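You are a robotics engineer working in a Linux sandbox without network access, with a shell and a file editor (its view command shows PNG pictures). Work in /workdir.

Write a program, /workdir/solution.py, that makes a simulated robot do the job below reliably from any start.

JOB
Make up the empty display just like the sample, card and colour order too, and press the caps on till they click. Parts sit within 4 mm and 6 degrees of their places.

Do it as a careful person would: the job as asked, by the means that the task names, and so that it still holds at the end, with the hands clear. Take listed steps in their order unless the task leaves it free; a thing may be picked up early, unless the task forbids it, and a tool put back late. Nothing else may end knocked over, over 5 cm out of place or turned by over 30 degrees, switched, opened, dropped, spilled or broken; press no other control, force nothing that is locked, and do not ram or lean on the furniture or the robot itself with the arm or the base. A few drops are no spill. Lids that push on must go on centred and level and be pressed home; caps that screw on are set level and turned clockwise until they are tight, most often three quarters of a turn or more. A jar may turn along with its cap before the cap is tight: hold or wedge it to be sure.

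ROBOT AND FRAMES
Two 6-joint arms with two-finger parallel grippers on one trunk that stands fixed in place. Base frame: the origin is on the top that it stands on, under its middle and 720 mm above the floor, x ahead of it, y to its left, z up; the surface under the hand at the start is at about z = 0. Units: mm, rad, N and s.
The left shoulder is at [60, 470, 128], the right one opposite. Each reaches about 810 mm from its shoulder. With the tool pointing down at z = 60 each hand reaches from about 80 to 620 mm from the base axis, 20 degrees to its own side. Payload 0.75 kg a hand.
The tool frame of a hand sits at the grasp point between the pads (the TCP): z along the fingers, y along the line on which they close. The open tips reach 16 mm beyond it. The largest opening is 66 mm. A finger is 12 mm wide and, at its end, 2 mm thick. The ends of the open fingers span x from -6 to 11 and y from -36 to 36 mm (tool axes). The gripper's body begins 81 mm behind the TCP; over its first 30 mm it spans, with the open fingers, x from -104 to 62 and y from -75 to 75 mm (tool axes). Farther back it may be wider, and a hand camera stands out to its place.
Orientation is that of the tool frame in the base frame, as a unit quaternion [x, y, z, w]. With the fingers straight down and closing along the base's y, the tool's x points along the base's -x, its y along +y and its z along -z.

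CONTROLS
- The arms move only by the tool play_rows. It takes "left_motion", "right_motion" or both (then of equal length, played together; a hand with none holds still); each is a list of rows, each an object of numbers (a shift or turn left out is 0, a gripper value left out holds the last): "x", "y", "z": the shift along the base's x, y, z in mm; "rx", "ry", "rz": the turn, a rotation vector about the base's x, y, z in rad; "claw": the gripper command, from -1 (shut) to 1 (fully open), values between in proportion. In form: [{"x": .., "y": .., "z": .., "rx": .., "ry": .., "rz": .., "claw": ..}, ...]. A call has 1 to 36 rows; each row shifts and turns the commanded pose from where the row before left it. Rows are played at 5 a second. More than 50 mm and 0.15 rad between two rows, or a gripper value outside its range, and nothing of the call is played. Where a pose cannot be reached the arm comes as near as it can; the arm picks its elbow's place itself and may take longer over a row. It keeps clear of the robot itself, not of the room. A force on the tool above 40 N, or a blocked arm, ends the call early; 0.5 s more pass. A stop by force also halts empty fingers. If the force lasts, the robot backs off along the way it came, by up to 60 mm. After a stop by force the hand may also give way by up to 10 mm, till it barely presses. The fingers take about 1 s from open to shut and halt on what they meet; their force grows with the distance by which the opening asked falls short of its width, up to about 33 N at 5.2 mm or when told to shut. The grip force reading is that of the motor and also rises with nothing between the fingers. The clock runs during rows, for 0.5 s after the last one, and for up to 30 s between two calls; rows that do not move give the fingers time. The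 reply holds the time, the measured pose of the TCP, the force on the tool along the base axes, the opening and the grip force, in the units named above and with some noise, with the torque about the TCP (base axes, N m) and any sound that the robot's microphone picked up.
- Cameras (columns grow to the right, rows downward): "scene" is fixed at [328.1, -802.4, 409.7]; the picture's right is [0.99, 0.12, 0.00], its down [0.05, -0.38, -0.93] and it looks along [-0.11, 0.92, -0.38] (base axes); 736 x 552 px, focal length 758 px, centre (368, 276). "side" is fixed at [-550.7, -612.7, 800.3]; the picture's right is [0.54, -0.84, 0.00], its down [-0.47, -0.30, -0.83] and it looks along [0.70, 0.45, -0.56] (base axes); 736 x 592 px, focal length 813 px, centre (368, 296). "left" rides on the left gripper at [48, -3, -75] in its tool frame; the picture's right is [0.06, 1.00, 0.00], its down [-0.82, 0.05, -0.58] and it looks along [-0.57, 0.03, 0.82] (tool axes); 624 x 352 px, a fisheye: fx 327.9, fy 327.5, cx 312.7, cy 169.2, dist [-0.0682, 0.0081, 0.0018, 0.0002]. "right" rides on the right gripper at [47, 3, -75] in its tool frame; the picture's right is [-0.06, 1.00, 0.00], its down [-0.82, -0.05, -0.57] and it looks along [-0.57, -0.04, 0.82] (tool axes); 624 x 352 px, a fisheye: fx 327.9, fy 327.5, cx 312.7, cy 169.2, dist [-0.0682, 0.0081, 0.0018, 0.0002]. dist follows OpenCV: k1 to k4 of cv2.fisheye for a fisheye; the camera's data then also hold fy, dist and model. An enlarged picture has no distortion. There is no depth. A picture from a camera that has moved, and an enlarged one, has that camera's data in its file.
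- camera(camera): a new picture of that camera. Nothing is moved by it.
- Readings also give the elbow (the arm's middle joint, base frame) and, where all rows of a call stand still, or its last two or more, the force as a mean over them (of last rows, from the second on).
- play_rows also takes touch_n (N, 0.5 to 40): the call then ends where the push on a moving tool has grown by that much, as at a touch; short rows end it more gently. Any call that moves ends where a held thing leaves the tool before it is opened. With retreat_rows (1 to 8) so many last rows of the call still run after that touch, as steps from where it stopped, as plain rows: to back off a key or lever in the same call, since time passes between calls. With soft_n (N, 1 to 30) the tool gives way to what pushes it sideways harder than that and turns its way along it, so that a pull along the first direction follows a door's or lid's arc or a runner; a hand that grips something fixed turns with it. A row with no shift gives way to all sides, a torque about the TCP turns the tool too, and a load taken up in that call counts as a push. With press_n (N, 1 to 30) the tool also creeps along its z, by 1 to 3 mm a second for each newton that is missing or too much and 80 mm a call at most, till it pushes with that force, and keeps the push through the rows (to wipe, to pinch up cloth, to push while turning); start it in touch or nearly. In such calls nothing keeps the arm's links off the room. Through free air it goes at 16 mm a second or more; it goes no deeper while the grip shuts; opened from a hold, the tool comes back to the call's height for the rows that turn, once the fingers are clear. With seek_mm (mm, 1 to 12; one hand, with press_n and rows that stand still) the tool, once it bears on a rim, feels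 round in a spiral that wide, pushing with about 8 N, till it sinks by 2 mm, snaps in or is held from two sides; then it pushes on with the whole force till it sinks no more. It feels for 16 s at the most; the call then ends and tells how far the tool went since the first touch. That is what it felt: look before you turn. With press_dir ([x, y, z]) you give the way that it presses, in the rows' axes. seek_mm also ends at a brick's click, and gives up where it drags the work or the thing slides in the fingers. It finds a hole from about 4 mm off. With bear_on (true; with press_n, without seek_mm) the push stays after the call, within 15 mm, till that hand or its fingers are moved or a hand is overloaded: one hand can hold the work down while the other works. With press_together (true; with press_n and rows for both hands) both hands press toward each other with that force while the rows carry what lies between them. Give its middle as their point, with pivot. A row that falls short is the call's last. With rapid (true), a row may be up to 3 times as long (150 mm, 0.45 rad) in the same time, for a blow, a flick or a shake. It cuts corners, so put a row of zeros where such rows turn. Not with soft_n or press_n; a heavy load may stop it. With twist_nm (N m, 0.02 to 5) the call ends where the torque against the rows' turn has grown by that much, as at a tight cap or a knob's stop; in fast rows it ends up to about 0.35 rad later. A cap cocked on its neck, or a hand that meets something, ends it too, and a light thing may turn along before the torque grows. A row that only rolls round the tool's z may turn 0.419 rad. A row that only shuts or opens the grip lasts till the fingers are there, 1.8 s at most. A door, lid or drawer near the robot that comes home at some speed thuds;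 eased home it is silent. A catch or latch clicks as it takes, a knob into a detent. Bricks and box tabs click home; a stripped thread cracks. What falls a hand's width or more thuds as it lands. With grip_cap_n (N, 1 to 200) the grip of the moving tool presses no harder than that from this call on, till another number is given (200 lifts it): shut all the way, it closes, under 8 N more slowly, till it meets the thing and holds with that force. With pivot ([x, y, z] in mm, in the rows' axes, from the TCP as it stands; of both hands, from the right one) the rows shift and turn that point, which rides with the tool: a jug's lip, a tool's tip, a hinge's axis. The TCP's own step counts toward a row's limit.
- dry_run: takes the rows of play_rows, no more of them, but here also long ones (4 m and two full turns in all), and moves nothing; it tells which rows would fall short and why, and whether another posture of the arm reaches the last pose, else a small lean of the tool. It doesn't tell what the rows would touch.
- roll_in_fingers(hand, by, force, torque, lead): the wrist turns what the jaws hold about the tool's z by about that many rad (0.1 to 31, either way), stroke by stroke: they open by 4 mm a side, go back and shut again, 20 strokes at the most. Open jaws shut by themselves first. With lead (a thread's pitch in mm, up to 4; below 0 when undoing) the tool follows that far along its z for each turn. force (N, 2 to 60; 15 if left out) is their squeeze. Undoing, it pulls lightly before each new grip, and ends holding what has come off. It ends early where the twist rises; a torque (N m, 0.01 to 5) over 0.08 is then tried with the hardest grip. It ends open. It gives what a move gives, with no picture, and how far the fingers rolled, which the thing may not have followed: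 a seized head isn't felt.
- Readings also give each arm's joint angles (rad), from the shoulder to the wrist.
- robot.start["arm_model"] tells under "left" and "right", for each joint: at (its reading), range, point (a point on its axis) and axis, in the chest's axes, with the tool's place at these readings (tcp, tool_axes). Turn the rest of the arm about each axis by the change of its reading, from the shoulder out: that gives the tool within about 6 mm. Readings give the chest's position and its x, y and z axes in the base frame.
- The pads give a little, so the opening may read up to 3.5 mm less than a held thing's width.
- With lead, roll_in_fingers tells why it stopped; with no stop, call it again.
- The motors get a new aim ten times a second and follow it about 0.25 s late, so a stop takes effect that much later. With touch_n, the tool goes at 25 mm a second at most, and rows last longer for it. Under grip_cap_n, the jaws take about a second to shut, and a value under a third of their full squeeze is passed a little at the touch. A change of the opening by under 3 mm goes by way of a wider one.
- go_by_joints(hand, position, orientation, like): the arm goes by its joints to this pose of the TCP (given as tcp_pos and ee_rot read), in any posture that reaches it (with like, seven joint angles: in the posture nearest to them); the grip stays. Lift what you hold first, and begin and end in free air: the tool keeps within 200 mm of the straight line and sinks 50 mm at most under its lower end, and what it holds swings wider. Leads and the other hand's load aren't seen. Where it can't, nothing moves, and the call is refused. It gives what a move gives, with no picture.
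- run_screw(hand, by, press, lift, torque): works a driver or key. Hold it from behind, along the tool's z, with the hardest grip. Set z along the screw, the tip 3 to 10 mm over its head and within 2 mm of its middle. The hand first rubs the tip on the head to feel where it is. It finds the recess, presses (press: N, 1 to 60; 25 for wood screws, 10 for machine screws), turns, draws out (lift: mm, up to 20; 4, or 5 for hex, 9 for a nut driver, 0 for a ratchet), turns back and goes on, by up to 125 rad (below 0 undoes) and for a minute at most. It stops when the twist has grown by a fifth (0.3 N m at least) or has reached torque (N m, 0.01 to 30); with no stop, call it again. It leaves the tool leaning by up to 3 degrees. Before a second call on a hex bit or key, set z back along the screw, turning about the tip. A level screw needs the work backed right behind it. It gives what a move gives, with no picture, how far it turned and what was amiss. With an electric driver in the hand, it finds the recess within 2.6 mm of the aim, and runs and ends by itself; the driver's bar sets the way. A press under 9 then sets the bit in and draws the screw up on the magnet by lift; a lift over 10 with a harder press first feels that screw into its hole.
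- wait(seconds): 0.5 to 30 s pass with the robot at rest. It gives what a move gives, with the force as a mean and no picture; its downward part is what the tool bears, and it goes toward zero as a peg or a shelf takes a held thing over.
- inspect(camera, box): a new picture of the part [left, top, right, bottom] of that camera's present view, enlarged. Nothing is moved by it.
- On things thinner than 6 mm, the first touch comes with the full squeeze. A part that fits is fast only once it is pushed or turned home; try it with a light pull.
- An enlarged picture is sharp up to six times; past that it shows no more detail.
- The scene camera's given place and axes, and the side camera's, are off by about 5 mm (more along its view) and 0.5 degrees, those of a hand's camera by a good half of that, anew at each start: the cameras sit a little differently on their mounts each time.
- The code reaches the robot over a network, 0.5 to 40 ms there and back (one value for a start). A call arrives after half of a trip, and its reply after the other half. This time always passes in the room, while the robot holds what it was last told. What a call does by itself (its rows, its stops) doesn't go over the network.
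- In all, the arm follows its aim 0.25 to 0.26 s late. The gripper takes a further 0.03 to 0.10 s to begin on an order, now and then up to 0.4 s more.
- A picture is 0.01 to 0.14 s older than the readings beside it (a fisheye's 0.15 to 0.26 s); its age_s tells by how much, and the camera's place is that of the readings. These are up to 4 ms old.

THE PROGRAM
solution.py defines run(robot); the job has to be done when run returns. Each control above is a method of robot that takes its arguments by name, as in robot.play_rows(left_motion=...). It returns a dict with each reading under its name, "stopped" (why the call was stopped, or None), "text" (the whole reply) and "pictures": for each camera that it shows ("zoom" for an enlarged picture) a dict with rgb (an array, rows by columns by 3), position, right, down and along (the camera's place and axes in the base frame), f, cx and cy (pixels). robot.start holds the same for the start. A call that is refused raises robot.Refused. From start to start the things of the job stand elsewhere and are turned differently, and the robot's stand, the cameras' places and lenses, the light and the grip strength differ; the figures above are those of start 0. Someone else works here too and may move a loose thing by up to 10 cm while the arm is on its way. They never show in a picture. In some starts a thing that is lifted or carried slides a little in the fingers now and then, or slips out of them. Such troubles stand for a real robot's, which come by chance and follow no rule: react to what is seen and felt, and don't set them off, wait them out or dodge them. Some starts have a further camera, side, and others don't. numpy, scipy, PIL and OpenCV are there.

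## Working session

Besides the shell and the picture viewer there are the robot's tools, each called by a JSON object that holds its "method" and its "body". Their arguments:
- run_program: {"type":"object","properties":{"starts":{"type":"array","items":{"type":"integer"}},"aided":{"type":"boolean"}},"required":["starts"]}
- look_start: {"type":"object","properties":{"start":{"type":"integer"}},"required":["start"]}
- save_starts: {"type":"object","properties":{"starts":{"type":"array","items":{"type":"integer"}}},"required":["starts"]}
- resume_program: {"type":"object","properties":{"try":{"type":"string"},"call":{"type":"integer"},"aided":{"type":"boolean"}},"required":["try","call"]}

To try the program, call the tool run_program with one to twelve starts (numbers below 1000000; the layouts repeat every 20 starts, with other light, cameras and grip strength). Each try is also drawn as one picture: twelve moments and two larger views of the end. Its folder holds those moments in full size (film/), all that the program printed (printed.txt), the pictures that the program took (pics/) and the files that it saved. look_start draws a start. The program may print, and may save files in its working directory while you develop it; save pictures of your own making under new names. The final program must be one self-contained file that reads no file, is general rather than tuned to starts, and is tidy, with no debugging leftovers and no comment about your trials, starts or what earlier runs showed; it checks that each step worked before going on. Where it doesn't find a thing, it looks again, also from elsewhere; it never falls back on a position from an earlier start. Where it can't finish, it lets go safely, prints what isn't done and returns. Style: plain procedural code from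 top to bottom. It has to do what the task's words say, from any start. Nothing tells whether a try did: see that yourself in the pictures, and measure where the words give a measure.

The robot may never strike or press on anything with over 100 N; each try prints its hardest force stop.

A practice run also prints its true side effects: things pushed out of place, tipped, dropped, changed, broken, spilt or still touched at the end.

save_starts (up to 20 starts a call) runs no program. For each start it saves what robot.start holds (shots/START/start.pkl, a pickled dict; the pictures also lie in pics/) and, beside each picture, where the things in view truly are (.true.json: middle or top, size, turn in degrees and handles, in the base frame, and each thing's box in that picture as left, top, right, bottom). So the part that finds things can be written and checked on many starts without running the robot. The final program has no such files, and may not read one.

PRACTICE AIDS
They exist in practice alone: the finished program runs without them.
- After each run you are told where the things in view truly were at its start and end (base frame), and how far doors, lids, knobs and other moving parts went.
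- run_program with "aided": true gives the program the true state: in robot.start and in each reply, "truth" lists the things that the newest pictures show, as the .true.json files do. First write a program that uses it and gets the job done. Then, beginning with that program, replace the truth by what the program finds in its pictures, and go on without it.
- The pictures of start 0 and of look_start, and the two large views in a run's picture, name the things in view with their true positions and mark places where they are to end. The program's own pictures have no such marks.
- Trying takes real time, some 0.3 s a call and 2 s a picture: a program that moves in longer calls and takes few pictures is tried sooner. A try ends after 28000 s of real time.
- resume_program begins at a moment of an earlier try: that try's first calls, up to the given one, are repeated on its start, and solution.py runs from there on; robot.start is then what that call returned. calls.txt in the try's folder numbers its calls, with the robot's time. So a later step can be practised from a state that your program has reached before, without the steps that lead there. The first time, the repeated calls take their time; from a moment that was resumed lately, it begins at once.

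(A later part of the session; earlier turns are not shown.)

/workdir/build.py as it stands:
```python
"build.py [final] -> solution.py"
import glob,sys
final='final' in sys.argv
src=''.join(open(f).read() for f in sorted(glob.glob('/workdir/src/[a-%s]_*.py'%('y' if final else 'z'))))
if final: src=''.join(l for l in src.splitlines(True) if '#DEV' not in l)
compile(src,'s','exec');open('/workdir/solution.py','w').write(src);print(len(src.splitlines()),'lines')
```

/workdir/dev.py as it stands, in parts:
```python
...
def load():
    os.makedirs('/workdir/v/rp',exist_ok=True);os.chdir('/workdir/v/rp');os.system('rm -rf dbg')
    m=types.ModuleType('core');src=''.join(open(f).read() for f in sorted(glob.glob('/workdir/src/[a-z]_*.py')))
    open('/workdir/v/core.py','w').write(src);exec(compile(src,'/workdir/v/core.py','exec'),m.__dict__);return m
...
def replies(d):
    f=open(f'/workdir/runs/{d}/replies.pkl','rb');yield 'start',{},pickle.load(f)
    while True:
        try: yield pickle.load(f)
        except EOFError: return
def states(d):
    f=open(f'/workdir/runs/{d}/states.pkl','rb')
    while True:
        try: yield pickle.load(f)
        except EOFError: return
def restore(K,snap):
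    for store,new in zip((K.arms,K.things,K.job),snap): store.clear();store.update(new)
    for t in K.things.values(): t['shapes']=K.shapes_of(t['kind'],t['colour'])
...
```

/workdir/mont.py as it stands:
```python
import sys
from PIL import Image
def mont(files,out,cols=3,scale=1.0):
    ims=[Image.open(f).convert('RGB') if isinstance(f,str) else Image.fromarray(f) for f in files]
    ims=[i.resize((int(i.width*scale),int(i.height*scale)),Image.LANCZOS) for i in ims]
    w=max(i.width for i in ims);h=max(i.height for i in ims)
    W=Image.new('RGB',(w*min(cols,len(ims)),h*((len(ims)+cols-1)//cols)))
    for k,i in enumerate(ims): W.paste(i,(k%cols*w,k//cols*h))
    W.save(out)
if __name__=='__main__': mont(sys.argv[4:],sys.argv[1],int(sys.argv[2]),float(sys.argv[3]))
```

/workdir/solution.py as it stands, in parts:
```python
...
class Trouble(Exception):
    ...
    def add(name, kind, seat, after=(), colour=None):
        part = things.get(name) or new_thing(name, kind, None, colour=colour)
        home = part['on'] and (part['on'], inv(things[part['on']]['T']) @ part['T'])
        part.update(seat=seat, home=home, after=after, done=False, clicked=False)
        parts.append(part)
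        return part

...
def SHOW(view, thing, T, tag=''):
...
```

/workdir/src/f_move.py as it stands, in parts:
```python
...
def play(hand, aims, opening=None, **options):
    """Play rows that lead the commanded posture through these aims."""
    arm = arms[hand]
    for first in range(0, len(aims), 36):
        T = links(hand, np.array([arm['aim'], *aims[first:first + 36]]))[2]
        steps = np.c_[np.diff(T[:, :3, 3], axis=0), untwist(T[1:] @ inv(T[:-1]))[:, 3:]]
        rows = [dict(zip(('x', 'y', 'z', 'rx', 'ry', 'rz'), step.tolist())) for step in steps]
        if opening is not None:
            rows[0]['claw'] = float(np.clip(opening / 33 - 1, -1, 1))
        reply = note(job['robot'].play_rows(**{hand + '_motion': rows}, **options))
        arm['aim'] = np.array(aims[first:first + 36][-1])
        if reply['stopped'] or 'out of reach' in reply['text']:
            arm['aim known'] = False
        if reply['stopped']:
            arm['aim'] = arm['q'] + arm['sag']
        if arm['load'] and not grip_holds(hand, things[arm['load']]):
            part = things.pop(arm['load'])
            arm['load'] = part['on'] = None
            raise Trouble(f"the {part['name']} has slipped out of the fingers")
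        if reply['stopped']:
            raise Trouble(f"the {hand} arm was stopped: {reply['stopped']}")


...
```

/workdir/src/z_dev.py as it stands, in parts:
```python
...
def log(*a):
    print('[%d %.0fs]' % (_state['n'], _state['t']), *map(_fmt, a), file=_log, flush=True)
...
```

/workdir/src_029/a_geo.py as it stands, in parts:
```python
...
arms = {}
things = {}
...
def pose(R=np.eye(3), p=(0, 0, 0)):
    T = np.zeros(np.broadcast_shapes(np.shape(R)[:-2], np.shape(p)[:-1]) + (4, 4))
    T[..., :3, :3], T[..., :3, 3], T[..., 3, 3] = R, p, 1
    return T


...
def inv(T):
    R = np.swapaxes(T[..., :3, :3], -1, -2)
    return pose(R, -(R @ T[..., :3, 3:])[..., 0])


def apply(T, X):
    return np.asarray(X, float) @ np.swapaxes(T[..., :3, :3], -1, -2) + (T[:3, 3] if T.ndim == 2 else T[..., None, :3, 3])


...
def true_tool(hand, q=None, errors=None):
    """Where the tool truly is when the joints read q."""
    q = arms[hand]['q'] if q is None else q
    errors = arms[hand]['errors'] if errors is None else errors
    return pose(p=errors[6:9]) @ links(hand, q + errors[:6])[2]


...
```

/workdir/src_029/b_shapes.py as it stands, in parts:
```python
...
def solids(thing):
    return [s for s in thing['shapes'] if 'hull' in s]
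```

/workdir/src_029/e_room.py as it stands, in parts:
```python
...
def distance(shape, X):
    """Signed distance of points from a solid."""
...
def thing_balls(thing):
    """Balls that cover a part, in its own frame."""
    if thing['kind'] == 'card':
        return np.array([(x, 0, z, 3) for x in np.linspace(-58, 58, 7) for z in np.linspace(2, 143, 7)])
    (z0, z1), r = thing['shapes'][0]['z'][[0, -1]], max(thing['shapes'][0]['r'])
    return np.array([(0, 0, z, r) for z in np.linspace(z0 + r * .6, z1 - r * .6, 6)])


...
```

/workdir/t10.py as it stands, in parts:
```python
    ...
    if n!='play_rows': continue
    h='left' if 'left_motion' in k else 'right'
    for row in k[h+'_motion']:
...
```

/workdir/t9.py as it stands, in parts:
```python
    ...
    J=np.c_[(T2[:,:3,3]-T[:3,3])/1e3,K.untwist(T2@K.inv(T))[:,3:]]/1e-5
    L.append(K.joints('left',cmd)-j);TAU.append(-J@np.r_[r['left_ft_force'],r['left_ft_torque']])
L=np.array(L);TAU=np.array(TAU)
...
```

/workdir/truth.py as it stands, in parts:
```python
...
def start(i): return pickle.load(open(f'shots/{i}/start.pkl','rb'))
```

```bash
cd /workdir && grep -A14 -E "gripped white cap" runs/018_start19/log.txt | grep -E "held|gripped|dip" | cut -c1-110; echo; grep -A22 -E "gripped tube 1" runs/021_start23/log.txt | grep -E "held|gripped|dip|wider" | cut -c1-150; echo; grep -A22 -E "gripped tube 4" runs/021_start26/log.txt | grep -E "held|gripped|dip|wider" | cut -c1-150; echo;  grep -A30 -E "gripped brown cone" runs/021_start27/log.txt | grep -E "held|gripped|going|wider|fit brown" | cut -c1-150; cat t29.py | head -30; ls v/fall; cat src/d_find.py
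```

```text
[415 702s] gripped white cap 25.40
[423 720s]   held white cap 0.37 185 [ -2.61   2.89 -17.11   4.79   6.34  -0.04]
[427 730s]   held white cap 0.37 174 [-0.08  0.19  1.72  0.19  0.32 -0.  ]

[47 116s] gripped tube 1 20.80
[55 134s]   wider 0.29 (0.29 0.15 0.24 0.15 0.22 0.11 0.32)
[55 134s]   held tube 1 0.29 295 [-2.81 -9.62 -0.74 -5.3   1.67 -0.03]
[58 139s]   wider 0.20 (0.20 0.49 0.20 0.29 0.22 0.20 0.21)
[58 139s]   held tube 1 0.49 423 [-0.21 -0.93 -0.52 -0.94  0.28 -0.  ]
[67 149s]   wider 0.44 (0.56 0.57 0.32 0.40 0.57 0.56 0.52)
[67 149s]   held tube 1 0.57 293 [ 2.89  9.96  3.01  6.54 -1.9   0.01]
[68 152s] dip from [ 2.27 -1.34  5.23]
[69 154s] dip to [ -2.18   1.98 -11.1 ]

[159 302s] gripped tube 4 20.30
[166 314s]   wider 0.45 (0.45 0.45 0.40 0.34 0.31 0.65 0.28)
[166 314s]   held tube 4 0.65 293 [ 0.33 16.16  2.96  9.89 -0.02 -0.02]
[169 317s]   wider 0.54 (0.54 0.25 0.59 0.39 0.55 0.59 0.54)
[169 317s]   held tube 4 0.54 223 [  0.92 -15.83   1.71 -10.05  -0.64   0.08]
[172 320s]   held tube 4 0.55 222 [ 0.66  0.17 -0.31  0.09 -0.42 -0.  ]
[179 328s]   held tube 4 0.62 283 [ 0.03 -0.05 -0.68  0.04 -0.01 -0.  ]
[182 332s] dip from [-0.72  0.77  4.72]
[183 334s] dip to [  1.8   -0.08 -12.33]

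[205 353s] gripped brown cone 9.60
[212 371s]   wider 0.35 (0.35 0.35 0.20 0.27 0.26 0.14 0.62)
[212 371s]   held brown cone 0.62 223 [ 9.9  18.58  3.45 12.89 -6.71 -0.1 ]
[215 374s]   held brown cone 0.63 220 [ 0.39 -0.39 -0.04 -0.15 -0.13 -0.01]
[219 380s] going in [-0.17  0.22 97.36  0.05  0.01 -0.16]
[220 382s] going in [-0.15 -1.56 79.13 -0.25  0.18  0.23]
[221 383s] going in [ 0.57 -1.23 59.68  0.05 -0.14 -0.03]
[222 385s] going in [ 0.6   0.03 40.33  0.14 -0.16 -0.05]
[223 386s] going in [-0.7  -2.12 32.92 -0.33  0.15  0.28]
[229 392s]   fit brown cone 0.24 101 [-0.96 -0.35  0.11  0.64 -1.84  0.  ]
[267 472s]   fit brown cap 0.81 138 [ 0.47 -0.23 -0.12 -0.    0.    0.  ]
from dev import *
K=load();ims=[]
for f in sorted(glob.glob('/workdir/v/fall/*.pkl')):
    snap,V=pickle.load(open(f,'rb'));restore(K,snap);K.things.pop('brown cone',None)
    for v in V: v['gradients']={}
    for z in (7,22,38):
        t=time.time();X,c=K.top_view(V,z,(40,560,-380,300));print(time.time()-t)
        c=np.nan_to_num(c,nan=-1)@np.linalg.inv(np.array([[1 / 3, 1, -.5], [1 / 3, 0, 1], [1 / 3, -1, -.5]]))
        ims.append((np.exp(c)*80).clip(0,255).astype(np.uint8)[::-1,::-1].copy())
mont(ims,'/workdir/v/m.jpg',3,2.8)
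020_start10.pkl
020_start14.pkl
020_start4.pkl
021_start27.pkl
TABLE = (-10, 730, -540, 480)
# For each thing: the height of its top, its length and width there, and the turns that look different.
FOOTPRINTS = {'block': (34, 200, 85, 2 * np.pi), 'sample': (34, 200, 85, 2 * np.pi), 'cone rack': (28, 90, 90, np.pi / 2),
              'tube rack': (30, 95, 95, np.pi / 2), 'holder': (24, 140, 44, np.pi), 'cap': (14, 24, 24, .1)}
COLOURS = {'brown': (.3, .7, 0), 'pink': (.7, .25, -.5), 'white': (1., 0, 0), 'green': (.3, -.25, .55)}


def likeness(colours, look):
    """From 0 to 1, how much these colours are what is looked for."""
    light, warm, green = np.moveaxis(np.nan_to_num(colours), -1, 0)
    if look in ('tube rack', 'white'):
        light = light - cv2.medianBlur((light * 80 + 100).clip(0, 255).astype(np.uint8), 61) / 80 + 1.25
        score = np.minimum(light / .45, 2 - np.maximum(abs(warm), abs(green)) / .16)
    elif look == 'pink':
        score = -green / .2 - .4
    elif look == 'green':
        score = green / .2 - .4
    else:
        score = np.minimum(warm / .2 - .5, 2 - abs(green) / .14)
    return score.clip(0, 1).astype(np.float32)


def edge_strength(colours, direction):
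    """From 0 to 1, how clearly a top view changes along this direction."""
    gx, gy = (np.nan_to_num(np.gradient(colours, axis=k)) for k in (0, 1))
    along, across = (np.sum((gx * a + gy * b) ** 2, -1) for a, b in (direction, (direction[1], -direction[0])))
    return (along / (along + 4 * across + .002)).astype(np.float32)


def likely_places(kind, look, views, area, skip=None):
    """The poses at which a patch of the right colour and size lies on the table, best first."""
    z, length, width, period = FOOTPRINTS[kind]
    X, colours = top_view(views, z, area, skip)
    like = likeness(colours, look)
    half = int((np.hypot(length, width) / 2 + 14) / CELL)
    grid = np.moveaxis(np.mgrid[-half:half + 1, -half:half + 1], 0, -1) * CELL
    yaws, scores = np.arange(0, min(period, np.pi), np.pi / 24), []
    for yaw in yaws:
        axes = turn('z', yaw)[:2, :2]
        off = abs(grid @ axes) - [length / 2, width / 2]
        inside, around = off.max(-1) < 0, abs(off.max(-1) - 8.5) < 5.5
        terms = [(like, inside / inside.sum() - around / around.sum())]
        for k in (0, 1) if kind == 'tube rack' else ():
            side = (abs(off[..., k]) < CELL) & (off[..., 1 - k] < 0)
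            terms.append((edge_strength(colours, axes[:, k]), side / side.sum()))
        scores.append(sum(cv2.filter2D(image, -1, kernel, borderType=cv2.BORDER_CONSTANT) for image, kernel in terms))
    scores, places = np.array(scores), []
    if 'sample' in things:
        scores[:, apply(inv(things['sample']['T']), X)[..., 1] > 60] = 0
    for _ in range(3):
        k, i, j = np.unravel_index(scores.argmax(), scores.shape)
        if scores[k, i, j] > .2:
            places += [flat(*X[i, j, :2], yaws[k] + flip) for flip in np.arange(0, period, np.pi)]
        scores[:, np.linalg.norm(X - X[i, j], axis=-1) < width] = 0
    return places


def best_views(views, T, skip=None):
    """The few views that show the surroundings of a place best."""
    around = apply(T, [(x, y, 35) for x in (-40, 0, 40) for y in (-30, 0, 30)])
    return sorted(views, key=lambda view: -in_sight(view, around, skip).mean() / np.linalg.norm(view['C'][:3, 3] - T[:3, 3]))[:5]


def find(name, kind, views, area=TABLE, spread=(6, 6, .5, .003, .003, .06), look=None):
    """Search the views for a thing that stands on the table; gives the best fit or None."""
    card = [box(120, 2, 24, 151, ANY)] if kind == 'holder' else []
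    probe, fits = dict(name=name, kind=kind, shapes=shapes_of(kind, look) + card), []
    for T in likely_places(kind, look or kind, views, area, name):
        near = best_views(views, T, name)
        fits.append(fit(probe, near, spread, start=rough_fit(probe, near, T, T, 2 * np.array(spread))))
    best = max(fits, key=lambda f: f['share'] * f['count'] / (f['count'] + 40), default=None)
    return best if best and best['share'] > .4 and best['count'] > 20 else None


def sighting(view, name, found):
    """A thing's pose against a camera, with the weights of that measurement."""
    M = inv(view['C']) @ found['T']
    across = np.zeros((6, 6))
    across[:3, :3] = across[3:, 3:] = M[:3, :3].T
    across[:3, 3:] = -M[:3, :3].T @ np.cross(np.eye(3), M[:3, 3])
    arm = across @ np.diag(np.repeat([.5, .002], 3) ** 2) @ across.T
    covariance = np.linalg.inv(2 * found['information'] + np.diag(np.repeat([50., .2], 3) ** -2)) + arm
    return dict(view=view, name=name, M=M, weights=np.linalg.cholesky(np.linalg.inv(covariance)).T)


def calibrate(sightings, views):
    """Find the joint offsets of both arms and the places of the things that explain the sightings."""
    names = sorted({s['name'] for s in sightings})
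    which = np.array([names.index(s['name']) for s in sightings])
    left = np.array([s['view']['hand'] == 'left' for s in sightings])[:, None, None]
    q, back, weights = (np.array(a) for a in zip(*[(s['view']['q'], inv(s['M']), s['weights']) for s in sightings]))
    spread = np.tile(np.repeat([.04, 1.5, 1., .003], [6, 3, 3, 3]), 2)

    def misses(x):
        C = np.where(left, true_camera('left', q, x[:15]), true_camera('right', q, x[15:30]))
        miss = np.einsum('nij,nj->ni', weights, untwist(back @ inv(C) @ flat(*x[30:].reshape(-1, 3)[which].T)))
        return np.r_[(miss / (1 + np.sum(miss ** 2, 1, keepdims=True) / 12) ** .33).ravel(), x[:30] / spread]

    places = [np.r_[things[n]['T'][:2, 3], yaw_of(things[n]['T'])] for n in names]
    x = np.concatenate([arms[hand]['errors'] for hand in HANDS] + places)
    x = least_squares(misses, x, x_scale=np.r_[spread, np.tile([10, 10, .05], len(names))], max_nfev=60).x
    arms['left']['errors'], arms['right']['errors'] = x[:15], x[15:30]
    for name, place in zip(names, x[30:].reshape(-1, 3)):
        place_thing(name, flat(*place))
    fitting = np.linalg.norm(misses(x)[:-30].reshape(-1, 6), axis=1) < 3
    for view in views:
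        view['C'] = true_camera(view['hand'], view['q'])
        view['trusted'] = any(ok and s['view'] is view for s, ok in zip(sightings, fitting))
    log('calibrated', [int(v['trusted']) for v in views], len(sightings), fitting.sum()) #DEV


def first_calibration(views):
    """Calibrate roughly on the empty block, which each picture is searched for by itself."""
    found = [(view, find('block', 'block', [view], spread=(8, 8, 12, .04, .04, .06))) for view in views]
    found = [(view, f) for view, f in found if f and f['share'] > .6 and f['count'] > 70]
    if len(found) < 2:
        return False
    marks = np.array([apply(f['T'], [[100, 0, 0], [-100, 0, 0]]).ravel() for _, f in found])
    agree = np.linalg.norm(marks[:, None] - marks, axis=2) < 130
    best = np.argmax(agree @ [f['share'] for _, f in found])
    add_thing('block', 'block', found[best][1]['T'])
    calibrate([sighting(view, 'block', f) for (view, f), ok in zip(found, agree[best]) if ok], views)
    return True


def finer_calibration(views, spread):
    sightings = []
    for view in views:
        for name in FOOTPRINTS:
            if name in things:
                found = fit(things[name], [view], spread)
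                if found['share'] > .55 and found['count'] > 40:
                    sightings.append(sighting(view, name, found))
    if sightings:
        calibrate(sightings, views)
```

```bash
cd /workdir && cat > t38.py <<'EOF'
import glob,re,sys,numpy as np,collections
A=collections.defaultdict(list)
for f in sorted(glob.glob('runs/02[5679]*_start*/log.txt')):
    first=False
    for l in open(f):
        if 'gripped' in l: first=True
        m=re.search(r'held (.*?) (\d\.\d\d) (\d+) \[(.*)\]',l)
        if m:
            v=np.array(m[4].split(),float);k=[x for x in('tube','cone','cap','card') if x in m[1]][0]
            if first: A[k].append((f[5:-8],float(m[2]),v))
            first=False
for k,a in A.items():
    V=np.array([x[2] for x in a]);P=[0,2,10,50,90,98,100]
    print(k,len(a),'z',np.percentile(V[:,2],P).round(1),'tilt',np.percentile(np.hypot(V[:,3],V[:,4]),P[3:]).round(1),'share',np.percentile([x[1] for x in a],P[:4]).round(2))
    print('   ',[(x[0],x[2].round(0).tolist()) for x in a if abs(x[2][2])>4.5 or np.hypot(*x[2][3:5])>(2.5 if k!='cap' else 6)])
EOF
python3 t38.py; grep -E "PLAN card|gripped card|held card" runs/02[79]_start36106/log.txt | awk '!/held/||c[$1 substr($0,6,3)]++<1' | grep -A1 gripped | cut -c1-130;  grep -E "PLAN card" runs/02[79]_start36106/log.txt
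```

```text
tube 192 z [-4.1 -1.1  0.1  1.1  1.6  2.   2.5] tilt [0.4 0.8 1.3 1.9] share [0.43 0.5  0.54 0.66]
    []
cone 192 z [-2.5 -1.1 -0.4  0.8  1.8  2.5  3.2] tilt [0.6 1.4 2.2 3.8] share [0.55 0.65 0.73 0.86]
    [('025_start14108', [3.0, -3.0, 2.0, -2.0, -3.0, -0.0]), ('026_start21115', [2.0, -0.0, 2.0, -0.0, -3.0, 0.0]), ('026_start28140', [5.0, 2.0, -2.0, 1.0, -3.0, -0.0])]
cap 191 z [-4.6 -2.6 -1.8 -0.3  1.   1.7  2.2] tilt [ 0.6  1.4  2.1 10.1] share [0.49 0.59 0.65 0.77]
    [('026_start22116', [-0.0, 0.0, -5.0, 1.0, -1.0, 0.0]), ('026_start25119', [3.0, -1.0, -1.0, -2.0, -10.0, 0.0]), ('027_start39109', [1.0, 1.0, 1.0, -2.0, -8.0, 0.0])]
card 52 z [-9.6 -5.  -3.3  0.5  1.9  3.3  3.8] tilt [ 0.4  1.   2.  16.8] share [0.75 0.75 0.78 0.89]
    [('025_start15109', [1.0, -2.0, -5.0, -1.0, -1.0, -0.0]), ('025_start6100', [1.0, -1.0, -5.0, 1.0, -0.0, 0.0]), ('027_start36106', [-33.0, -1.0, -10.0, -1.0, 17.0, 0.0])]
runs/027_start36106/log.txt:[446 747s] gripped card 1.50
runs/027_start36106/log.txt:[456 769s]   held card 0.78 326 [-32.73  -1.08  -9.56  -0.53  16.75   0.33]
--
runs/029_start36106/log.txt:[510 831s] gripped card 1.50
runs/029_start36106/log.txt:[520 851s]   held card 0.84 338 [ 2.02  0.39  0.65  0.44 -0.22  0.47]
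runs/027_start36106/log.txt:[437 727s] PLAN card 0.47 0.47 left 30.00 [-29.17  -0.   119.68]
runs/029_start36106/log.txt:[501 810s] PLAN card 0.45 0.45 left 30.00 [-29.17  -0.   119.68]
```

```bash
cd /workdir && export OMP_NUM_THREADS=1 OPENBLAS_NUM_THREADS=1 && cat > t39.py <<'EOF'
from dev import *
K=load()
for d,a,b in(('027_start36106',446,452),('029_start36106',510,516)):
    R=list(replies(d));S={s[1]:s[2] for s in states(d) if s[0]=='state' and a-1<=s[1]<=b}
    for n in range(a+1,b+1):
        name,k,r=R[n]
        if name!='play_rows' or 'left_motion' not in k: print(n,name,list(k)[:1]);continue
        restore(K,S[n-1]);T=K.true_tool('left');out=[]
        for row in k['left_motion']:
            T=K.pose(K.Rotation.from_rotvec([row['rx'],row['ry'],row['rz']]).as_matrix()@T[:3,:3],T[:3,3]+[row['x'],row['y'],row['z']])
            X=K.apply(T@K.arms['left']['hold'],K.thing_balls(K.things['card'])[:,:3])
            g=min((K.distance(s,K.apply(K.inv(t['T']),X)).min(),nm) for nm,t in K.things.items() if nm!='card' for s in K.solids(t))
            out.append('%s%.0f'%(g[1][:2],g[0]))
        print(n,r['left_opening'],r['left_grip_force'],r['left_ft_force'],' '.join(out))
EOF
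python3 t39.py
```

```text
447 1.5 27.0 [1.2, -0.1, -3.8] ho-5 ho7 ho11 ho16 ho16
448 1.5 26.5 [1.2, -0.9, -4.1] ho3 ho7 ho13 ho13
449 1.5 27.5 [0.1, -0.6, -4.1] ho18 ho21 ho28 ho28
450 play_rows ['right_motion']
451 1.5 27.1 [-11.7, 8.7, -5.2] ho27 ho34 ho41 bl37 bl42 bl45 br47 br44 br39 br34 br31 br31
452 play_rows ['right_motion']
511 1.5 27.2 [-0.3, -0.9, -4.6] ho-5 ho5 ho10 ho14 ho14
512 1.5 27.5 [0.8, 0.5, -4.9] ho1 ho3 ho8 ho13 ho13
513 1.5 26.6 [0.3, 0.4, -5.3] ho17 ho21 ho28 ho28
514 play_rows ['right_motion']
515 1.5 26.8 [-10.9, 8.4, -6.2] ho25 ho33 ho40 bl37 bl41 bl45 bl48 br47 br43 br37 pi34 pi34
516 play_rows ['right_motion']
```

```bash
cd /workdir && python3 build.py final && cat > lint.py <<'EOF'
import ast,builtins,re
src=open('solution.py').read();tree=ast.parse(src)
loads={n.id for n in ast.walk(tree) if isinstance(n,ast.Name) and isinstance(n.ctx,ast.Load)}
top=set()
for n in tree.body:
    if isinstance(n,(ast.FunctionDef,ast.ClassDef)): top.add(n.name)
    elif isinstance(n,(ast.Import,ast.ImportFrom)): top|={a.asname or a.name for a in n.names}
    else: top|={x.id for x in ast.walk(n) if isinstance(x,ast.Name) and isinstance(x.ctx,ast.Store)}
print('unused globals',top-loads)
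for f in tree.body:
    if isinstance(f,ast.FunctionDef):
        st={x.id for x in ast.walk(f) if isinstance(x,ast.Name) and isinstance(x.ctx,ast.Store)}|{x.arg for x in ast.walk(f) if isinstance(x,ast.arg)}|{x.name for x in ast.walk(f) if isinstance(x,(ast.FunctionDef,ast.ExceptHandler)) and x is not f and x.name}
        ld={x.id for x in ast.walk(f) if isinstance(x,ast.Name) and isinstance(x.ctx,ast.Load)}
        if st-ld-{'_'}: print('unused in',f.name,st-ld-{'_'})
        if ld-st-top-set(dir(builtins)): print('undefined in',f.name,ld-st-top-set(dir(builtins)))
        if st&top: print('shadows in',f.name,st&top)
L=src.splitlines()
print('longest',max(map(len,L)),'over 130:',sum(len(l)>130 for l in L),'over 140:',[i+1 for i,l in enumerate(L) if len(l)>140])
print([l for l in L if re.search(r'\b(log|SHOW|DEV|open|truth|pickle)\(?\b',l) and 'np.log' not in l])
print('blank runs',[src[:m.start()].count('\n') for m in re.finditer(r'\n\n\n\n',src)])
EOF
python3 lint.py; tail -5 solution.py; grep -n "print(" solution.py
```

```text
1730 lines
unused globals {'run'}
shadows in shift {'z', 'x', 'y'}
shadows in turn {'angle'}
shadows in flat {'z', 'x', 'y'}
shadows in box {'y', 'width'}
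shadows in rod {'z', 'r', 'at'}
shadows in disc {'z', 'r', 'at'}
shadows in ring {'z', 'r', 'at'}
shadows in outline {'z', 'r', 'at', 'angle'}
shadows in finger_hull {'side'}
shadows in in_sight {'side'}
shadows in rough_fit {'width'}
shadows in table_colour {'x', 'y'}
shadows in top_view {'z'}
shadows in likeness {'look'}
shadows in likely_places {'z', 'side', 'width', 'look'}
shadows in best_views {'x', 'y'}
shadows in find {'look'}
shadows in calibrate {'x'}
shadows in thing_balls {'z', 'r', 'x'}
shadows in note {'line'}
shadows in grip_holds {'width'}
shadows in settle {'angle'}
shadows in look {'box'}
shadows in look_at {'width'}
shadows in measure_mount {'z', 'side'}
shadows in survey_views {'h'}
shadows in print_faces_front {'side', 'z', 'x'}
shadows in survey {'z', 'at'}
shadows in holds_of {'x'}
shadows in plan_hand_over {'z'}
shadows in measure_held {'angle', 'x', 'down'}
shadows in watch_seat {'z', 'x', 'y'}
shadows in enter {'angle', 'x', 'y'}
shadows in corner_first {'side'}
shadows in put {'z'}
shadows in take_stock {'x', 'y'}
shadows in list_parts {'at'}
longest 147 over 130: 20 over 140: [428, 786, 889, 1140, 1196]
[]
blank runs []
    for hand in HANDS:
        with suppress(Trouble, robot.Refused):
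            withdraw(hand)
    missing = [part['name'] for part in parts if not part['done']]
    print(f"Not in place: {', '.join(missing)}." if missing else 'The display is made up.')
1702:            print(f'Looking again: {trouble}.')
1720:        print(f'Nothing is done: {trouble}.')
1730:    print(f"Not in place: {', '.join(missing)}." if missing else 'The display is made up.')
```

```bash
cd /workdir && python3 lint.py; wc -l solution.py src/*.py; cat build.py; cat ed.py
```

```text
unused globals {'run'}
shadows in shift {'x', 'y', 'z'}
shadows in turn {'angle'}
shadows in flat {'x', 'y', 'z'}
shadows in box {'width', 'y'}
shadows in rod {'z', 'r', 'at'}
shadows in disc {'z', 'r', 'at'}
shadows in ring {'z', 'r', 'at'}
shadows in outline {'z', 'r', 'at', 'angle'}
shadows in finger_hull {'side'}
shadows in in_sight {'side'}
shadows in rough_fit {'width'}
shadows in table_colour {'x', 'y'}
shadows in top_view {'z'}
shadows in likeness {'look'}
shadows in likely_places {'z', 'width', 'look', 'side'}
shadows in best_views {'x', 'y'}
shadows in find {'look'}
shadows in calibrate {'x'}
shadows in thing_balls {'z', 'x', 'r'}
shadows in note {'line'}
shadows in grip_holds {'width'}
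shadows in settle {'angle'}
shadows in look {'box'}
shadows in look_at {'width'}
shadows in measure_mount {'z', 'side'}
shadows in survey_views {'h'}
shadows in print_faces_front {'z', 'side', 'x'}
shadows in survey {'z', 'at'}
shadows in holds_of {'x'}
shadows in plan_hand_over {'z'}
shadows in measure_held {'x', 'angle', 'down'}
shadows in watch_seat {'x', 'y', 'z'}
shadows in enter {'x', 'y', 'angle'}
shadows in corner_first {'side'}
shadows in put {'z'}
shadows in take_stock {'x', 'y'}
shadows in list_parts {'at'}
longest 147 over 130: 20 over 140: [428, 786, 889, 1140, 1196]
[]
blank runs []
  1730 solution.py
   149 src/a_geo.py
   158 src/b_shapes.py
   217 src/c_vision.py
   137 src/d_find.py
   129 src/e_room.py
   214 src/f_move.py
   120 src/g_survey.py
   128 src/h_plan.py
   375 src/i_work.py
    76 src/j_recover.py
    58 src/y_run.py
    80 src/z_dev.py
  3571 total
"build.py [final] -> solution.py"
import glob,sys
final='final' in sys.argv
src=''.join(open(f).read() for f in sorted(glob.glob('/workdir/src/[a-%s]_*.py'%('y' if final else 'z'))))
if final: src=''.join(l for l in src.splitlines(True) if '#DEV' not in l)
compile(src,'s','exec');open('/workdir/solution.py','w').write(src);print(len(src.splitlines()),'lines')
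def sub(f,a,b):
    p='/workdir/src/'+f;s=open(p).read();assert s.count(a)==1,(f,a,s.count(a));open(p,'w').write(s.replace(a,b))
```

```bash
cd /workdir && sed -n 1,420p solution.py
```

```text
"""Make up the empty display like the sample: tubes, cones, caps and the header card.

Both hand cameras survey the table, which also calibrates the arms. Each part is then
measured from close by before it is picked, in the fingers, and after it is placed.
Lengths are in mm, angles in rad; a pose is a 4 x 4 matrix.
"""
from contextlib import suppress

import cv2
import numpy as np
from scipy.optimize import least_squares, linear_sum_assignment
from scipy.spatial.transform import Rotation

HANDS = ('left', 'right')
SIDE = {'left': 1, 'right': -1}
arms = {}
things = {}
job = {}


class Trouble(Exception):
    """A step did not work."""


# ---------------------------------------------------------------- poses and kinematics

UPPER_ARM, FOREARM, HAND = np.array([59.55, 0, 300]), 300., 199.7
JOINT_LOW = np.array([-3.05, -1.81, .04, -3.05, -1.83, -3.05])
JOINT_HIGH = np.array([3.05, 1.22, 3.1, 3.05, 2.19, 3.05])


def other(hand):
    return HANDS[hand == 'left']


def unit(v):
    return v / (np.linalg.norm(v, axis=-1, keepdims=True) + 1e-12)


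def pose(R=np.eye(3), p=(0, 0, 0)):
    T = np.zeros(np.broadcast_shapes(np.shape(R)[:-2], np.shape(p)[:-1]) + (4, 4))
    T[..., :3, :3], T[..., :3, 3], T[..., 3, 3] = R, p, 1
    return T


def shift(x=0., y=0., z=0.):
    return pose(p=np.stack(np.broadcast_arrays(x, y, z), -1))


def turn(axis, angle):
    i, j = ('xyz'.index(axis) + np.array([1, 2])) % 3
    T = pose(p=np.zeros(np.shape(angle) + (3,)))
    T[..., i, i] = T[..., j, j] = np.cos(angle)
    T[..., j, i], T[..., i, j] = np.sin(angle), -np.sin(angle)
    return T


def flat(x, y, yaw, z=0.):
    return shift(x, y, z) @ turn('z', yaw)


def yaw_of(T):
    return np.arctan2(T[..., 1, 0], T[..., 0, 0])


def levelled(T):
    return flat(T[0, 3], T[1, 3], yaw_of(T), T[2, 3])


def inv(T):
    R = np.swapaxes(T[..., :3, :3], -1, -2)
    return pose(R, -(R @ T[..., :3, 3:])[..., 0])


def apply(T, X):
    return np.asarray(X, float) @ np.swapaxes(T[..., :3, :3], -1, -2) + (T[:3, 3] if T.ndim == 2 else T[..., None, :3, 3])


def twist(v):
    v = np.array(v, float)
    return pose(Rotation.from_rotvec(v[..., 3:]).as_matrix(), v[..., :3])


def untwist(T):
    return np.concatenate([T[..., :3, 3], Rotation.from_matrix(T[..., :3, :3]).as_rotvec()], -1)


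def shoulder(hand):
    return np.array([60., 470. * SIDE[hand], 128.])


def links(hand, q):
    """Poses of the elbow, the wrist and the tool at these joint angles."""
    q = np.moveaxis(q, -1, 0)
    elbow = pose(p=shoulder(hand)) @ turn('z', q[0]) @ turn('y', q[1]) @ pose(p=UPPER_ARM)
    wrist = elbow @ turn('y', q[2]) @ shift(z=FOREARM)
    return elbow, wrist, wrist @ turn('z', q[3]) @ turn('y', q[4]) @ turn('z', q[5]) @ shift(z=HAND)


def joints(hand, T):
    """Joint angles for a tool pose; out of reach the elbow comes out straight."""
    w = T[..., :3, 3] - T[..., :3, 2] * HAND - shoulder(hand)
    upper, crook = np.linalg.norm(UPPER_ARM), np.arctan2(UPPER_ARM[0], UPPER_ARM[2])
    bend = np.arccos(np.clip((np.sum(w * w, -1) - upper ** 2 - FOREARM ** 2) / (2 * upper * FOREARM), -1, 1))
    waist = np.arctan2(w[..., 1], w[..., 0])
    lift = (np.arctan2(np.hypot(w[..., 0], w[..., 1]), w[..., 2]) - crook
            - np.arctan2(FOREARM * np.sin(bend), upper + FOREARM * np.cos(bend)))
    M = turn('y', -(lift + bend + crook)) @ turn('z', -waist) @ T
    return np.stack([waist, lift, bend + crook, np.arctan2(M[..., 1, 2], M[..., 0, 2]),
                     np.arccos(np.clip(M[..., 2, 2], -1, 1)), np.arctan2(M[..., 2, 1], -M[..., 2, 0])], -1)


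def mirrored(hand, q):
    """The left arm's posture that mirrors one of the right arm's; its readings count the same way."""
    return np.array(q) * [-SIDE[hand], 1, 1, -SIDE[hand], 1, -SIDE[hand]]


def tool_motion(hand, q):
    """How the tool shifts and turns with each joint: 6 joints x 6."""
    T, moved = links(hand, q)[2], links(hand, q + 1e-5 * np.eye(6))[2]
    return np.c_[moved[:, :3, 3] - T[:3, 3], untwist(moved @ inv(T))[:, 3:]] / 1e-5


def fused(hand, q, T):
    """Joint angles that agree both with coarse joint readings and with a reading of the tool's pose."""
    read, weights = links(hand, q)[2], 1 / np.repeat([.12, .0014], 3)
    miss = np.r_[T[:3, 3] - read[:3, 3], untwist(T @ inv(read))[3:]] * weights
    J = tool_motion(hand, q) * weights
    return q + np.linalg.solve(J @ J.T + np.eye(6) / .0007 ** 2, J @ miss)


def true_tool(hand, q=None, errors=None):
    """Where the tool truly is when the joints read q."""
    q = arms[hand]['q'] if q is None else q
    errors = arms[hand]['errors'] if errors is None else errors
    return pose(p=errors[6:9]) @ links(hand, q + errors[:6])[2]


def true_camera(hand, q=None, errors=None):
    errors = arms[hand]['errors'] if errors is None else errors
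    return true_tool(hand, q, errors) @ arms[hand]['mount'] @ twist(errors[9:])


def joints_for(hand, T):
    """What the joints must read for the tool to be truly at T."""
    errors = arms[hand]['errors']
    return joints(hand, pose(p=-errors[6:9]) @ T) - errors[:6]


# ---------------------------------------------------------------- the things of the job

# A tint is the way the colour changes across an edge from the outside in.
ANY, WARM, DARK, MILKY = (0, 0, 0), (.7, 0, -.7), (-.6, -.6, -.5), (0, .2, 1)
TINTS = {'brown': WARM, 'pink': (.7, -.7, .1), 'white': (.4, .5, .75), 'green': (-.7, .7, -.1)}
HOLES = [(x, -16.) for x in (-69., -23., 23., 69.)]
SLOT_Y, BLOCK_TOP = 28., 34.
RACK_PLACES = [(-25., 25.), (-25., -25.), (25., 25.), (25., -25.)]
TUBE_LENGTH, CONE_LENGTH, CAP_HEIGHT, CARD_HEIGHT = 94., 84., 16., 145.


def box(length, width, z0, z1, tint, y=0.):
    """A solid; like a rod it is also kept as a hull, the points x with normals @ x <= limits."""
    mid, half = np.array([0, y, (z0 + z1) / 2]), np.array([length, width, z1 - z0]) / 2
    normals = np.r_[np.eye(3), -np.eye(3)]
    return dict(form='box', mid=mid, half=half, tint=tint, clear=False, hull=(normals, normals @ mid + np.tile(half, 2)))


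def rod(z, r, tint, at=(0., 0.), clear=False):
    """A round, upright solid with the radii r at the heights z."""
    angles = np.arange(12) * np.pi / 6
    around = np.c_[np.cos(angles), np.sin(angles)]
    hull = np.r_[np.c_[around, 0 * angles], [[0, 0, 1], [0, 0, -1]]], np.r_[around @ at + np.max(r), z[-1], -z[0]]
    return dict(form='rod', at=np.array(at), z=np.array(z, float), r=r * np.ones(len(z)), tint=tint, clear=clear, hull=hull)


def disc(z, r, tint, at=(0., 0.)):
    return dict(form='disc', at=np.array(at), z=z, r=r, tint=tint)


def patch(mid, u, v, tint):
    """A flat rectangle with half sides u and v that is seen from the side of u x v."""
    return dict(form='patch', mid=np.array(mid, float), u=np.array(u, float), v=np.array(v, float), tint=tint)


SHAPES = {
    'block': [box(200, 85, 2.3, BLOCK_TOP, WARM), patch((0, SLOT_Y, BLOCK_TOP), (60.7, 0, 0), (0, 1.7, 0), DARK)]
             + [disc(BLOCK_TOP, 11.2, DARK, at) for at in HOLES],
    'sample': [box(200, 85, 1, BLOCK_TOP, WARM), box(120, 2, BLOCK_TOP, 153, ANY, SLOT_Y)]
              + [rod((BLOCK_TOP, 87), 11, None, at) for at in HOLES] + [rod((87, 103), 13, ANY, at) for at in HOLES],
    'tube rack': [box(95, 95, .8, 30, ANY)] + [disc(30, 11.7, ANY, at) for at in RACK_PLACES],
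    'cone rack': [box(90, 90, .4, 28, WARM)],
    'holder': [box(140, 50, 1, 24, WARM)],
    'card': [dict(box(120, 2, 0, CARD_HEIGHT, ANY), hull=box(122, 6, 0, CARD_HEIGHT, ANY)['hull'])],
    'tube': [rod((0, 2, TUBE_LENGTH), (8.6, 10.8, 10.8), MILKY, clear=True), disc(TUBE_LENGTH, 8.65, ANY), disc(4, 8.4, MILKY)],
    'cone': [rod((0, CONE_LENGTH), (3.15, 5.65), ANY)],
    'cap': [rod((0, CAP_HEIGHT), 13, ANY)],
}
SIZES = {'block': 120, 'sample': 175, 'tube rack': 80, 'cone rack': 75, 'holder': 85, 'card': 165, 'tube': 100, 'cone': 90, 'cap': 25}


def shapes_of(kind, colour=None):
    """The shapes of a thing; the outline of a cone or cap takes its colour."""
    return [dict(SHAPES[kind][0], tint=TINTS[colour])] if colour else SHAPES[kind]


def new_thing(name, kind, T, on=None, colour=None):
    return dict(name=name, kind=kind, shapes=shapes_of(kind, colour), T=T, on=on, colour=colour)


def add_thing(name, kind, T, on=None, colour=None):
    things[name] = new_thing(name, kind, T, on, colour)
    return things[name]


def place_thing(name, T):
    """Give a thing a new pose and take along what stands in or on it."""
    change = T @ inv(things[name]['T'])
    for rider in things.values():
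        if rider['on'] == name:
            place_thing(rider['name'], change @ rider['T'])
    things[name]['T'] = pose(Rotation.from_matrix(T[:3, :3]).as_matrix(), T[:3, 3])


def family(name):
    """A thing and all that stands in or on it."""
    return [name] + [member for rider in things.values() if rider['on'] == name for member in family(rider['name'])]


def root_of(name):
    """The thing on the table that carries this one."""
    return root_of(things[name]['on']) if things[name]['on'] else name


def line(a, b, inward, tint, gap):
    length = np.linalg.norm(b - a)
    rows = np.tile([*a, *(b - a) / length, *inward, *tint], (max(2, int(length / gap)), 1))
    rows[:, :3] += (b - a) * ((np.arange(len(rows)) + .5) / len(rows))[:, None]
    return rows


def ring(at, z, r, tint, gap):
    rows = np.tile([*at, z, 0., 0, 0, 0, 0, 0, *tint], (int(min(max(9 * r / gap, 12), 60)), 1))
    angles = np.arange(len(rows)) * 2 * np.pi / len(rows)
    out = np.array([np.cos(angles), np.sin(angles)]).T
    rows[:, :2] += r * out
    rows[:, 3:5], rows[:, 6:8] = out[:, ::-1] * [-1, 1], -out
    return rows


def outline(shape, eye, gap):
    """Samples of a shape's edges as seen from eye: rows of point, tangent, inward direction and tint."""
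    rows, tint, form = [np.zeros((0, 12))], shape['tint'], shape['form']
    if tint is None:
        return rows[0]
    if form == 'box':
        e, half, axes = eye - shape['mid'], shape['half'], np.eye(3)
        for k in np.flatnonzero(half > 3):
            i, j = (k + 1) % 3, (k + 2) % 3
            for a, b in ((1, 1), (1, -1), (-1, 1), (-1, -1)):
                faces = int(a * e[i] > half[i]) + int(b * e[j] > half[j])
                if faces == 1 or faces == 2 and half.min() > 3:
                    mid, along = shape['mid'] + half * (a * axes[i] + b * axes[j]), half[k] * axes[k]
                    rows.append(line(mid - along, mid + along, -a * axes[i] - b * axes[j], tint if faces == 1 else ANY, gap))
    elif form == 'line':
        rows.append(line(*shape['ends'], shape['inward'], tint, gap))
    elif form == 'disc' and eye[2] > shape['z']:
        rows.append(ring(shape['at'], shape['z'], shape['r'], tint, gap))
    elif form == 'patch' and np.cross(shape['u'], shape['v']) @ (eye - shape['mid']) > 0:
        mid, u, v = shape['mid'], shape['u'], shape['v']
        for a, b in ((u, v), (u, -v), (v, u), (v, -u)):
            rows.append(line(mid + b - a, mid + b + a, -unit(b), tint, gap))
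    elif form == 'rod':
        z, r, at = shape['z'], shape['r'], shape['at']
        e = eye[:2] - at
        # Each stretch faces the eye where the cosine of the angle round the axis is above its graze.
        graze = (r[:-1] + np.diff(r) * (eye[2] - z[:-1]) / np.diff(z)) / (np.linalg.norm(e) + 1e-9)
        for k in np.flatnonzero((abs(graze) < 1) & (np.diff(z) > 5)):
            for angle in np.arctan2(e[1], e[0]) + np.arccos(graze[k]) * np.array([-1, 1]):
                out = np.array([np.cos(angle), np.sin(angle), 0])
                rows.append(line(out * r[k] + np.r_[at, z[k]], out * r[k + 1] + np.r_[at, z[k + 1]], -out, tint, gap))
        graze = np.r_[-2 if eye[2] < z[0] else 2, graze, -2 if eye[2] > z[-1] else 2]
        for k in range(len(z)):
            rim = ring(at, z[k], r[k], tint, gap)
            below, above = -rim[:, 6:8] @ unit(e) > graze[k:k + 2, None]
            rim[below == above, 9:] = 0
            rows.append(rim[(below != above) | (below & (k in (0, len(z) - 1)))])
    return np.vstack(rows)


def finger_hull(side, opening):
    normals = np.array([[0, -side, 0], [0, side, .42], [0, side, 0], [1, 0, .47], [-1, 0, .47],
                        [1, 0, 0], [-1, 0, 0], [0, 0, 1], [0, 0, -1]], float)
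    return normals, np.array([-opening / 2, opening / 2 + 9.5, opening / 2 + 24, 16, 11, 30, 30, 17, 65])


def blocked(eye, X, hull, margin):
    """Which lines of sight from eye to the points X pass through a hull."""
    normals, limits = hull
    rate = normals @ (X - eye).T + 1e-12
    t = (limits + margin - normals @ eye)[:, None] / rate
    return np.where(rate < 0, t, 0).max(0) < np.where(rate > 0, t, 1).min(0, initial=1)


def solids(thing):
    return [s for s in thing['shapes'] if 'hull' in s]


# ---------------------------------------------------------------- fitting shapes to pictures

WIDE = (80, 0, 544, 352)
# Against a background as pale as this, a thing's tint says nothing.
PALE = 150


def camera_pose(picture):
    axes = np.array([picture['right'], picture['down'], picture['along']], float).T
    return pose(Rotation.from_matrix(axes).as_matrix(), picture['position'])


def make_view(hand, picture):
    """A hand camera's picture with the calibrated camera pose and the grippers that may show in it."""
    q = fused(hand, arms[hand]['q'], camera_pose(picture) @ inv(arms[hand]['stated mount']))
    return dict(hand=hand, q=q, C=true_camera(hand, q), img=picture['rgb'].astype(np.float32), gradients={}, f=picture['f'],
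                centre=np.array([picture['cx'], picture['cy']]), opening=arms[hand]['opening'], robot=rest_of_robot(hand))


def project(view, Y):
    return Y[..., :2] / np.maximum(Y[..., 2:], 1e-3) * view['f'] + view['centre']


def sample(img, uv):
    grid = (uv - .5).astype(np.float32).reshape(len(uv), -1, 2)
    return cv2.remap(img, grid, None, cv2.INTER_LINEAR, borderMode=cv2.BORDER_REPLICATE).reshape(uv.shape[:-1] + (3,))


def in_sight(view, X, skip=None, margin=1.5, through_tubes=True):
    """Which points lie in the picture, hidden neither by the camera's own fingers nor by a thing."""
    eye, mount = view['C'][:3, 3], arms[view['hand']]['mount']
    Y = apply(inv(view['C']), X)
    uv = project(view, Y)
    seen = (Y[:, 2] > 10) & np.all((uv > 5) & (uv < np.array(view['img'].shape[1::-1]) - 5), 1)
    for side in (-1, 1):
        seen[seen] = ~blocked(mount[:3, 3], apply(mount, Y[seen]), finger_hull(side, view['opening']), margin)
    rays = unit(X - eye)
    for thing in things.values():
        to_foot = thing['T'][:3, 3] - eye
        near = seen & (to_foot @ to_foot - (rays @ to_foot) ** 2 < SIZES[thing['kind']] ** 2)
        if thing['name'] != skip and near.any():
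            back = inv(thing['T'])
            for shape in solids(thing):
                if not (shape['clear'] and through_tubes):
                    seen[near] &= ~blocked(apply(back, eye), apply(back, X[near]), shape['hull'], margin / 2)
    return seen


def past_robot(view, X):
    """Which points neither the trunk nor the other arm hides."""
    (centres, radii), eye = view['robot'], view['C'][:3, 3]
    rays = X - eye
    reach = ((centres - eye) @ rays.T / np.sum(rays ** 2, 1)).clip(0, 1)
    return np.all(np.linalg.norm(eye + reach[..., None] * rays - centres[:, None], axis=2) > radii[:, None], 0)


def edges(view, thing, T, gap_px):
    """The visible edge samples of a thing at the pose T, in its own frame."""
    eye = apply(inv(T), view['C'][:3, 3])
    gap = max(.8, gap_px * np.linalg.norm(eye - [0, 0, 25]) / view['f'])
    parts = [outline(shape, eye, gap) for shape in thing['shapes']]
    E, owner = np.vstack(parts), np.repeat(np.arange(len(parts)), [len(part) for part in parts])
    seen = in_sight(view, apply(T, E[:, :3]), thing['name']) & past_robot(view, apply(T, E[:, :3]))
    for k, shape in enumerate(thing['shapes']):
        if k and 'hull' in shape:
            seen &= (owner == k) | ~blocked(eye, E[:, :3], shape['hull'], .5)
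    foreshortening = np.linalg.norm(np.cross(E[:, 3:6], unit(E[:, :3] - eye)), axis=1)
    return E[np.diff(np.round(np.cumsum(seen * foreshortening)), prepend=0) > 0]


def in_picture(view, T, E):
    """Places, inward normals and tangents of edge samples in the picture."""
    M = inv(view['C']) @ T
    Y = apply(M, E[:, :3])
    uv = project(view, Y)
    tangent = unit(project(view, Y + .05 * E[:, 3:6] @ M[:3, :3].T) - uv)
    normal = tangent[:, ::-1] * [1, -1]
    inward = project(view, Y + .05 * E[:, 6:9] @ M[:3, :3].T) - uv
    return uv, normal * np.where(np.sum(inward * normal, 1) < 0, -1, 1)[:, None], tangent


def picture_motion(view, T, E, frame):
    """How edge samples move in the picture with a small twist about the frame: samples x 2 x 6."""
    X = apply(inv(frame) @ T, E[:, :3])
    M = inv(view['C']) @ frame
    Y = apply(M, X)
    G = view['f'] / Y[:, 2, None, None] * (M[:2, :3] - (Y[:, :2] / Y[:, 2:])[:, :, None] * M[2, :3])
    return np.concatenate([G, np.cross(X[:, None], G)], -1)


def nearest_edges(view, T, E, reach):
    """For each sample the best edge point along its normal, the normal and a weight."""
    uv, normal, tangent = in_picture(view, T, E)
    steps = np.arange(-reach - 1.5, reach + 1.6, .5)
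    strip = uv[:, None, None] + steps[:, None, None] * normal[:, None, None] + np.array([-1.5, 0, 1.5])[:, None] * tangent[:, None, None]
    colours = sample(view['img'], strip).mean(2)
    change, steps = colours[:, 4:] - colours[:, :-4], steps[2:-2]
    size = np.linalg.norm(change, axis=2)
    right_way = (np.einsum('nsc,nc->ns', change, E[:, 9:]) > -.03 * size) | (colours[:, :-4].min(2) > PALE)
    peak = (size[:, 1:-1] >= size[:, :-2]) & (size[:, 1:-1] > size[:, 2:]) & right_way[:, 1:-1]
    score = peak * np.sqrt(size[:, 1:-1]) * np.exp(-.5 * (steps[1:-1] / reach) ** 2)
    k = score.argmax(1) + 1
    a, b, c = (size[np.arange(len(E)), k + d] for d in (-1, 0, 1))
    offset = steps[k] + .25 * np.clip((a - c) / (a - 2 * b + c - 1e-6), -1, 1)
    return uv + offset[:, None] * normal, normal, np.clip((b - 6) / 30, 0, 1) * (score.max(1) > 0)


def gradients(view, step):
    """The picture's colour gradients on a grid of this step, and where it is pale on either side."""
    if step not in view['gradients']:
        small = cv2.GaussianBlur(cv2.resize(view['img'], None, fx=1 / step, fy=1 / step, interpolation=cv2.INTER_AREA), (0, 0), .9)
        both = np.array([cv2.Sobel(small, cv2.CV_32F, *d).transpose(2, 0, 1) / 4 for d in ((1, 0), (0, 1))], np.float16)
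        pale = cv2.erode(small.min(2), np.ones((3, 3))) > .8 * PALE
```

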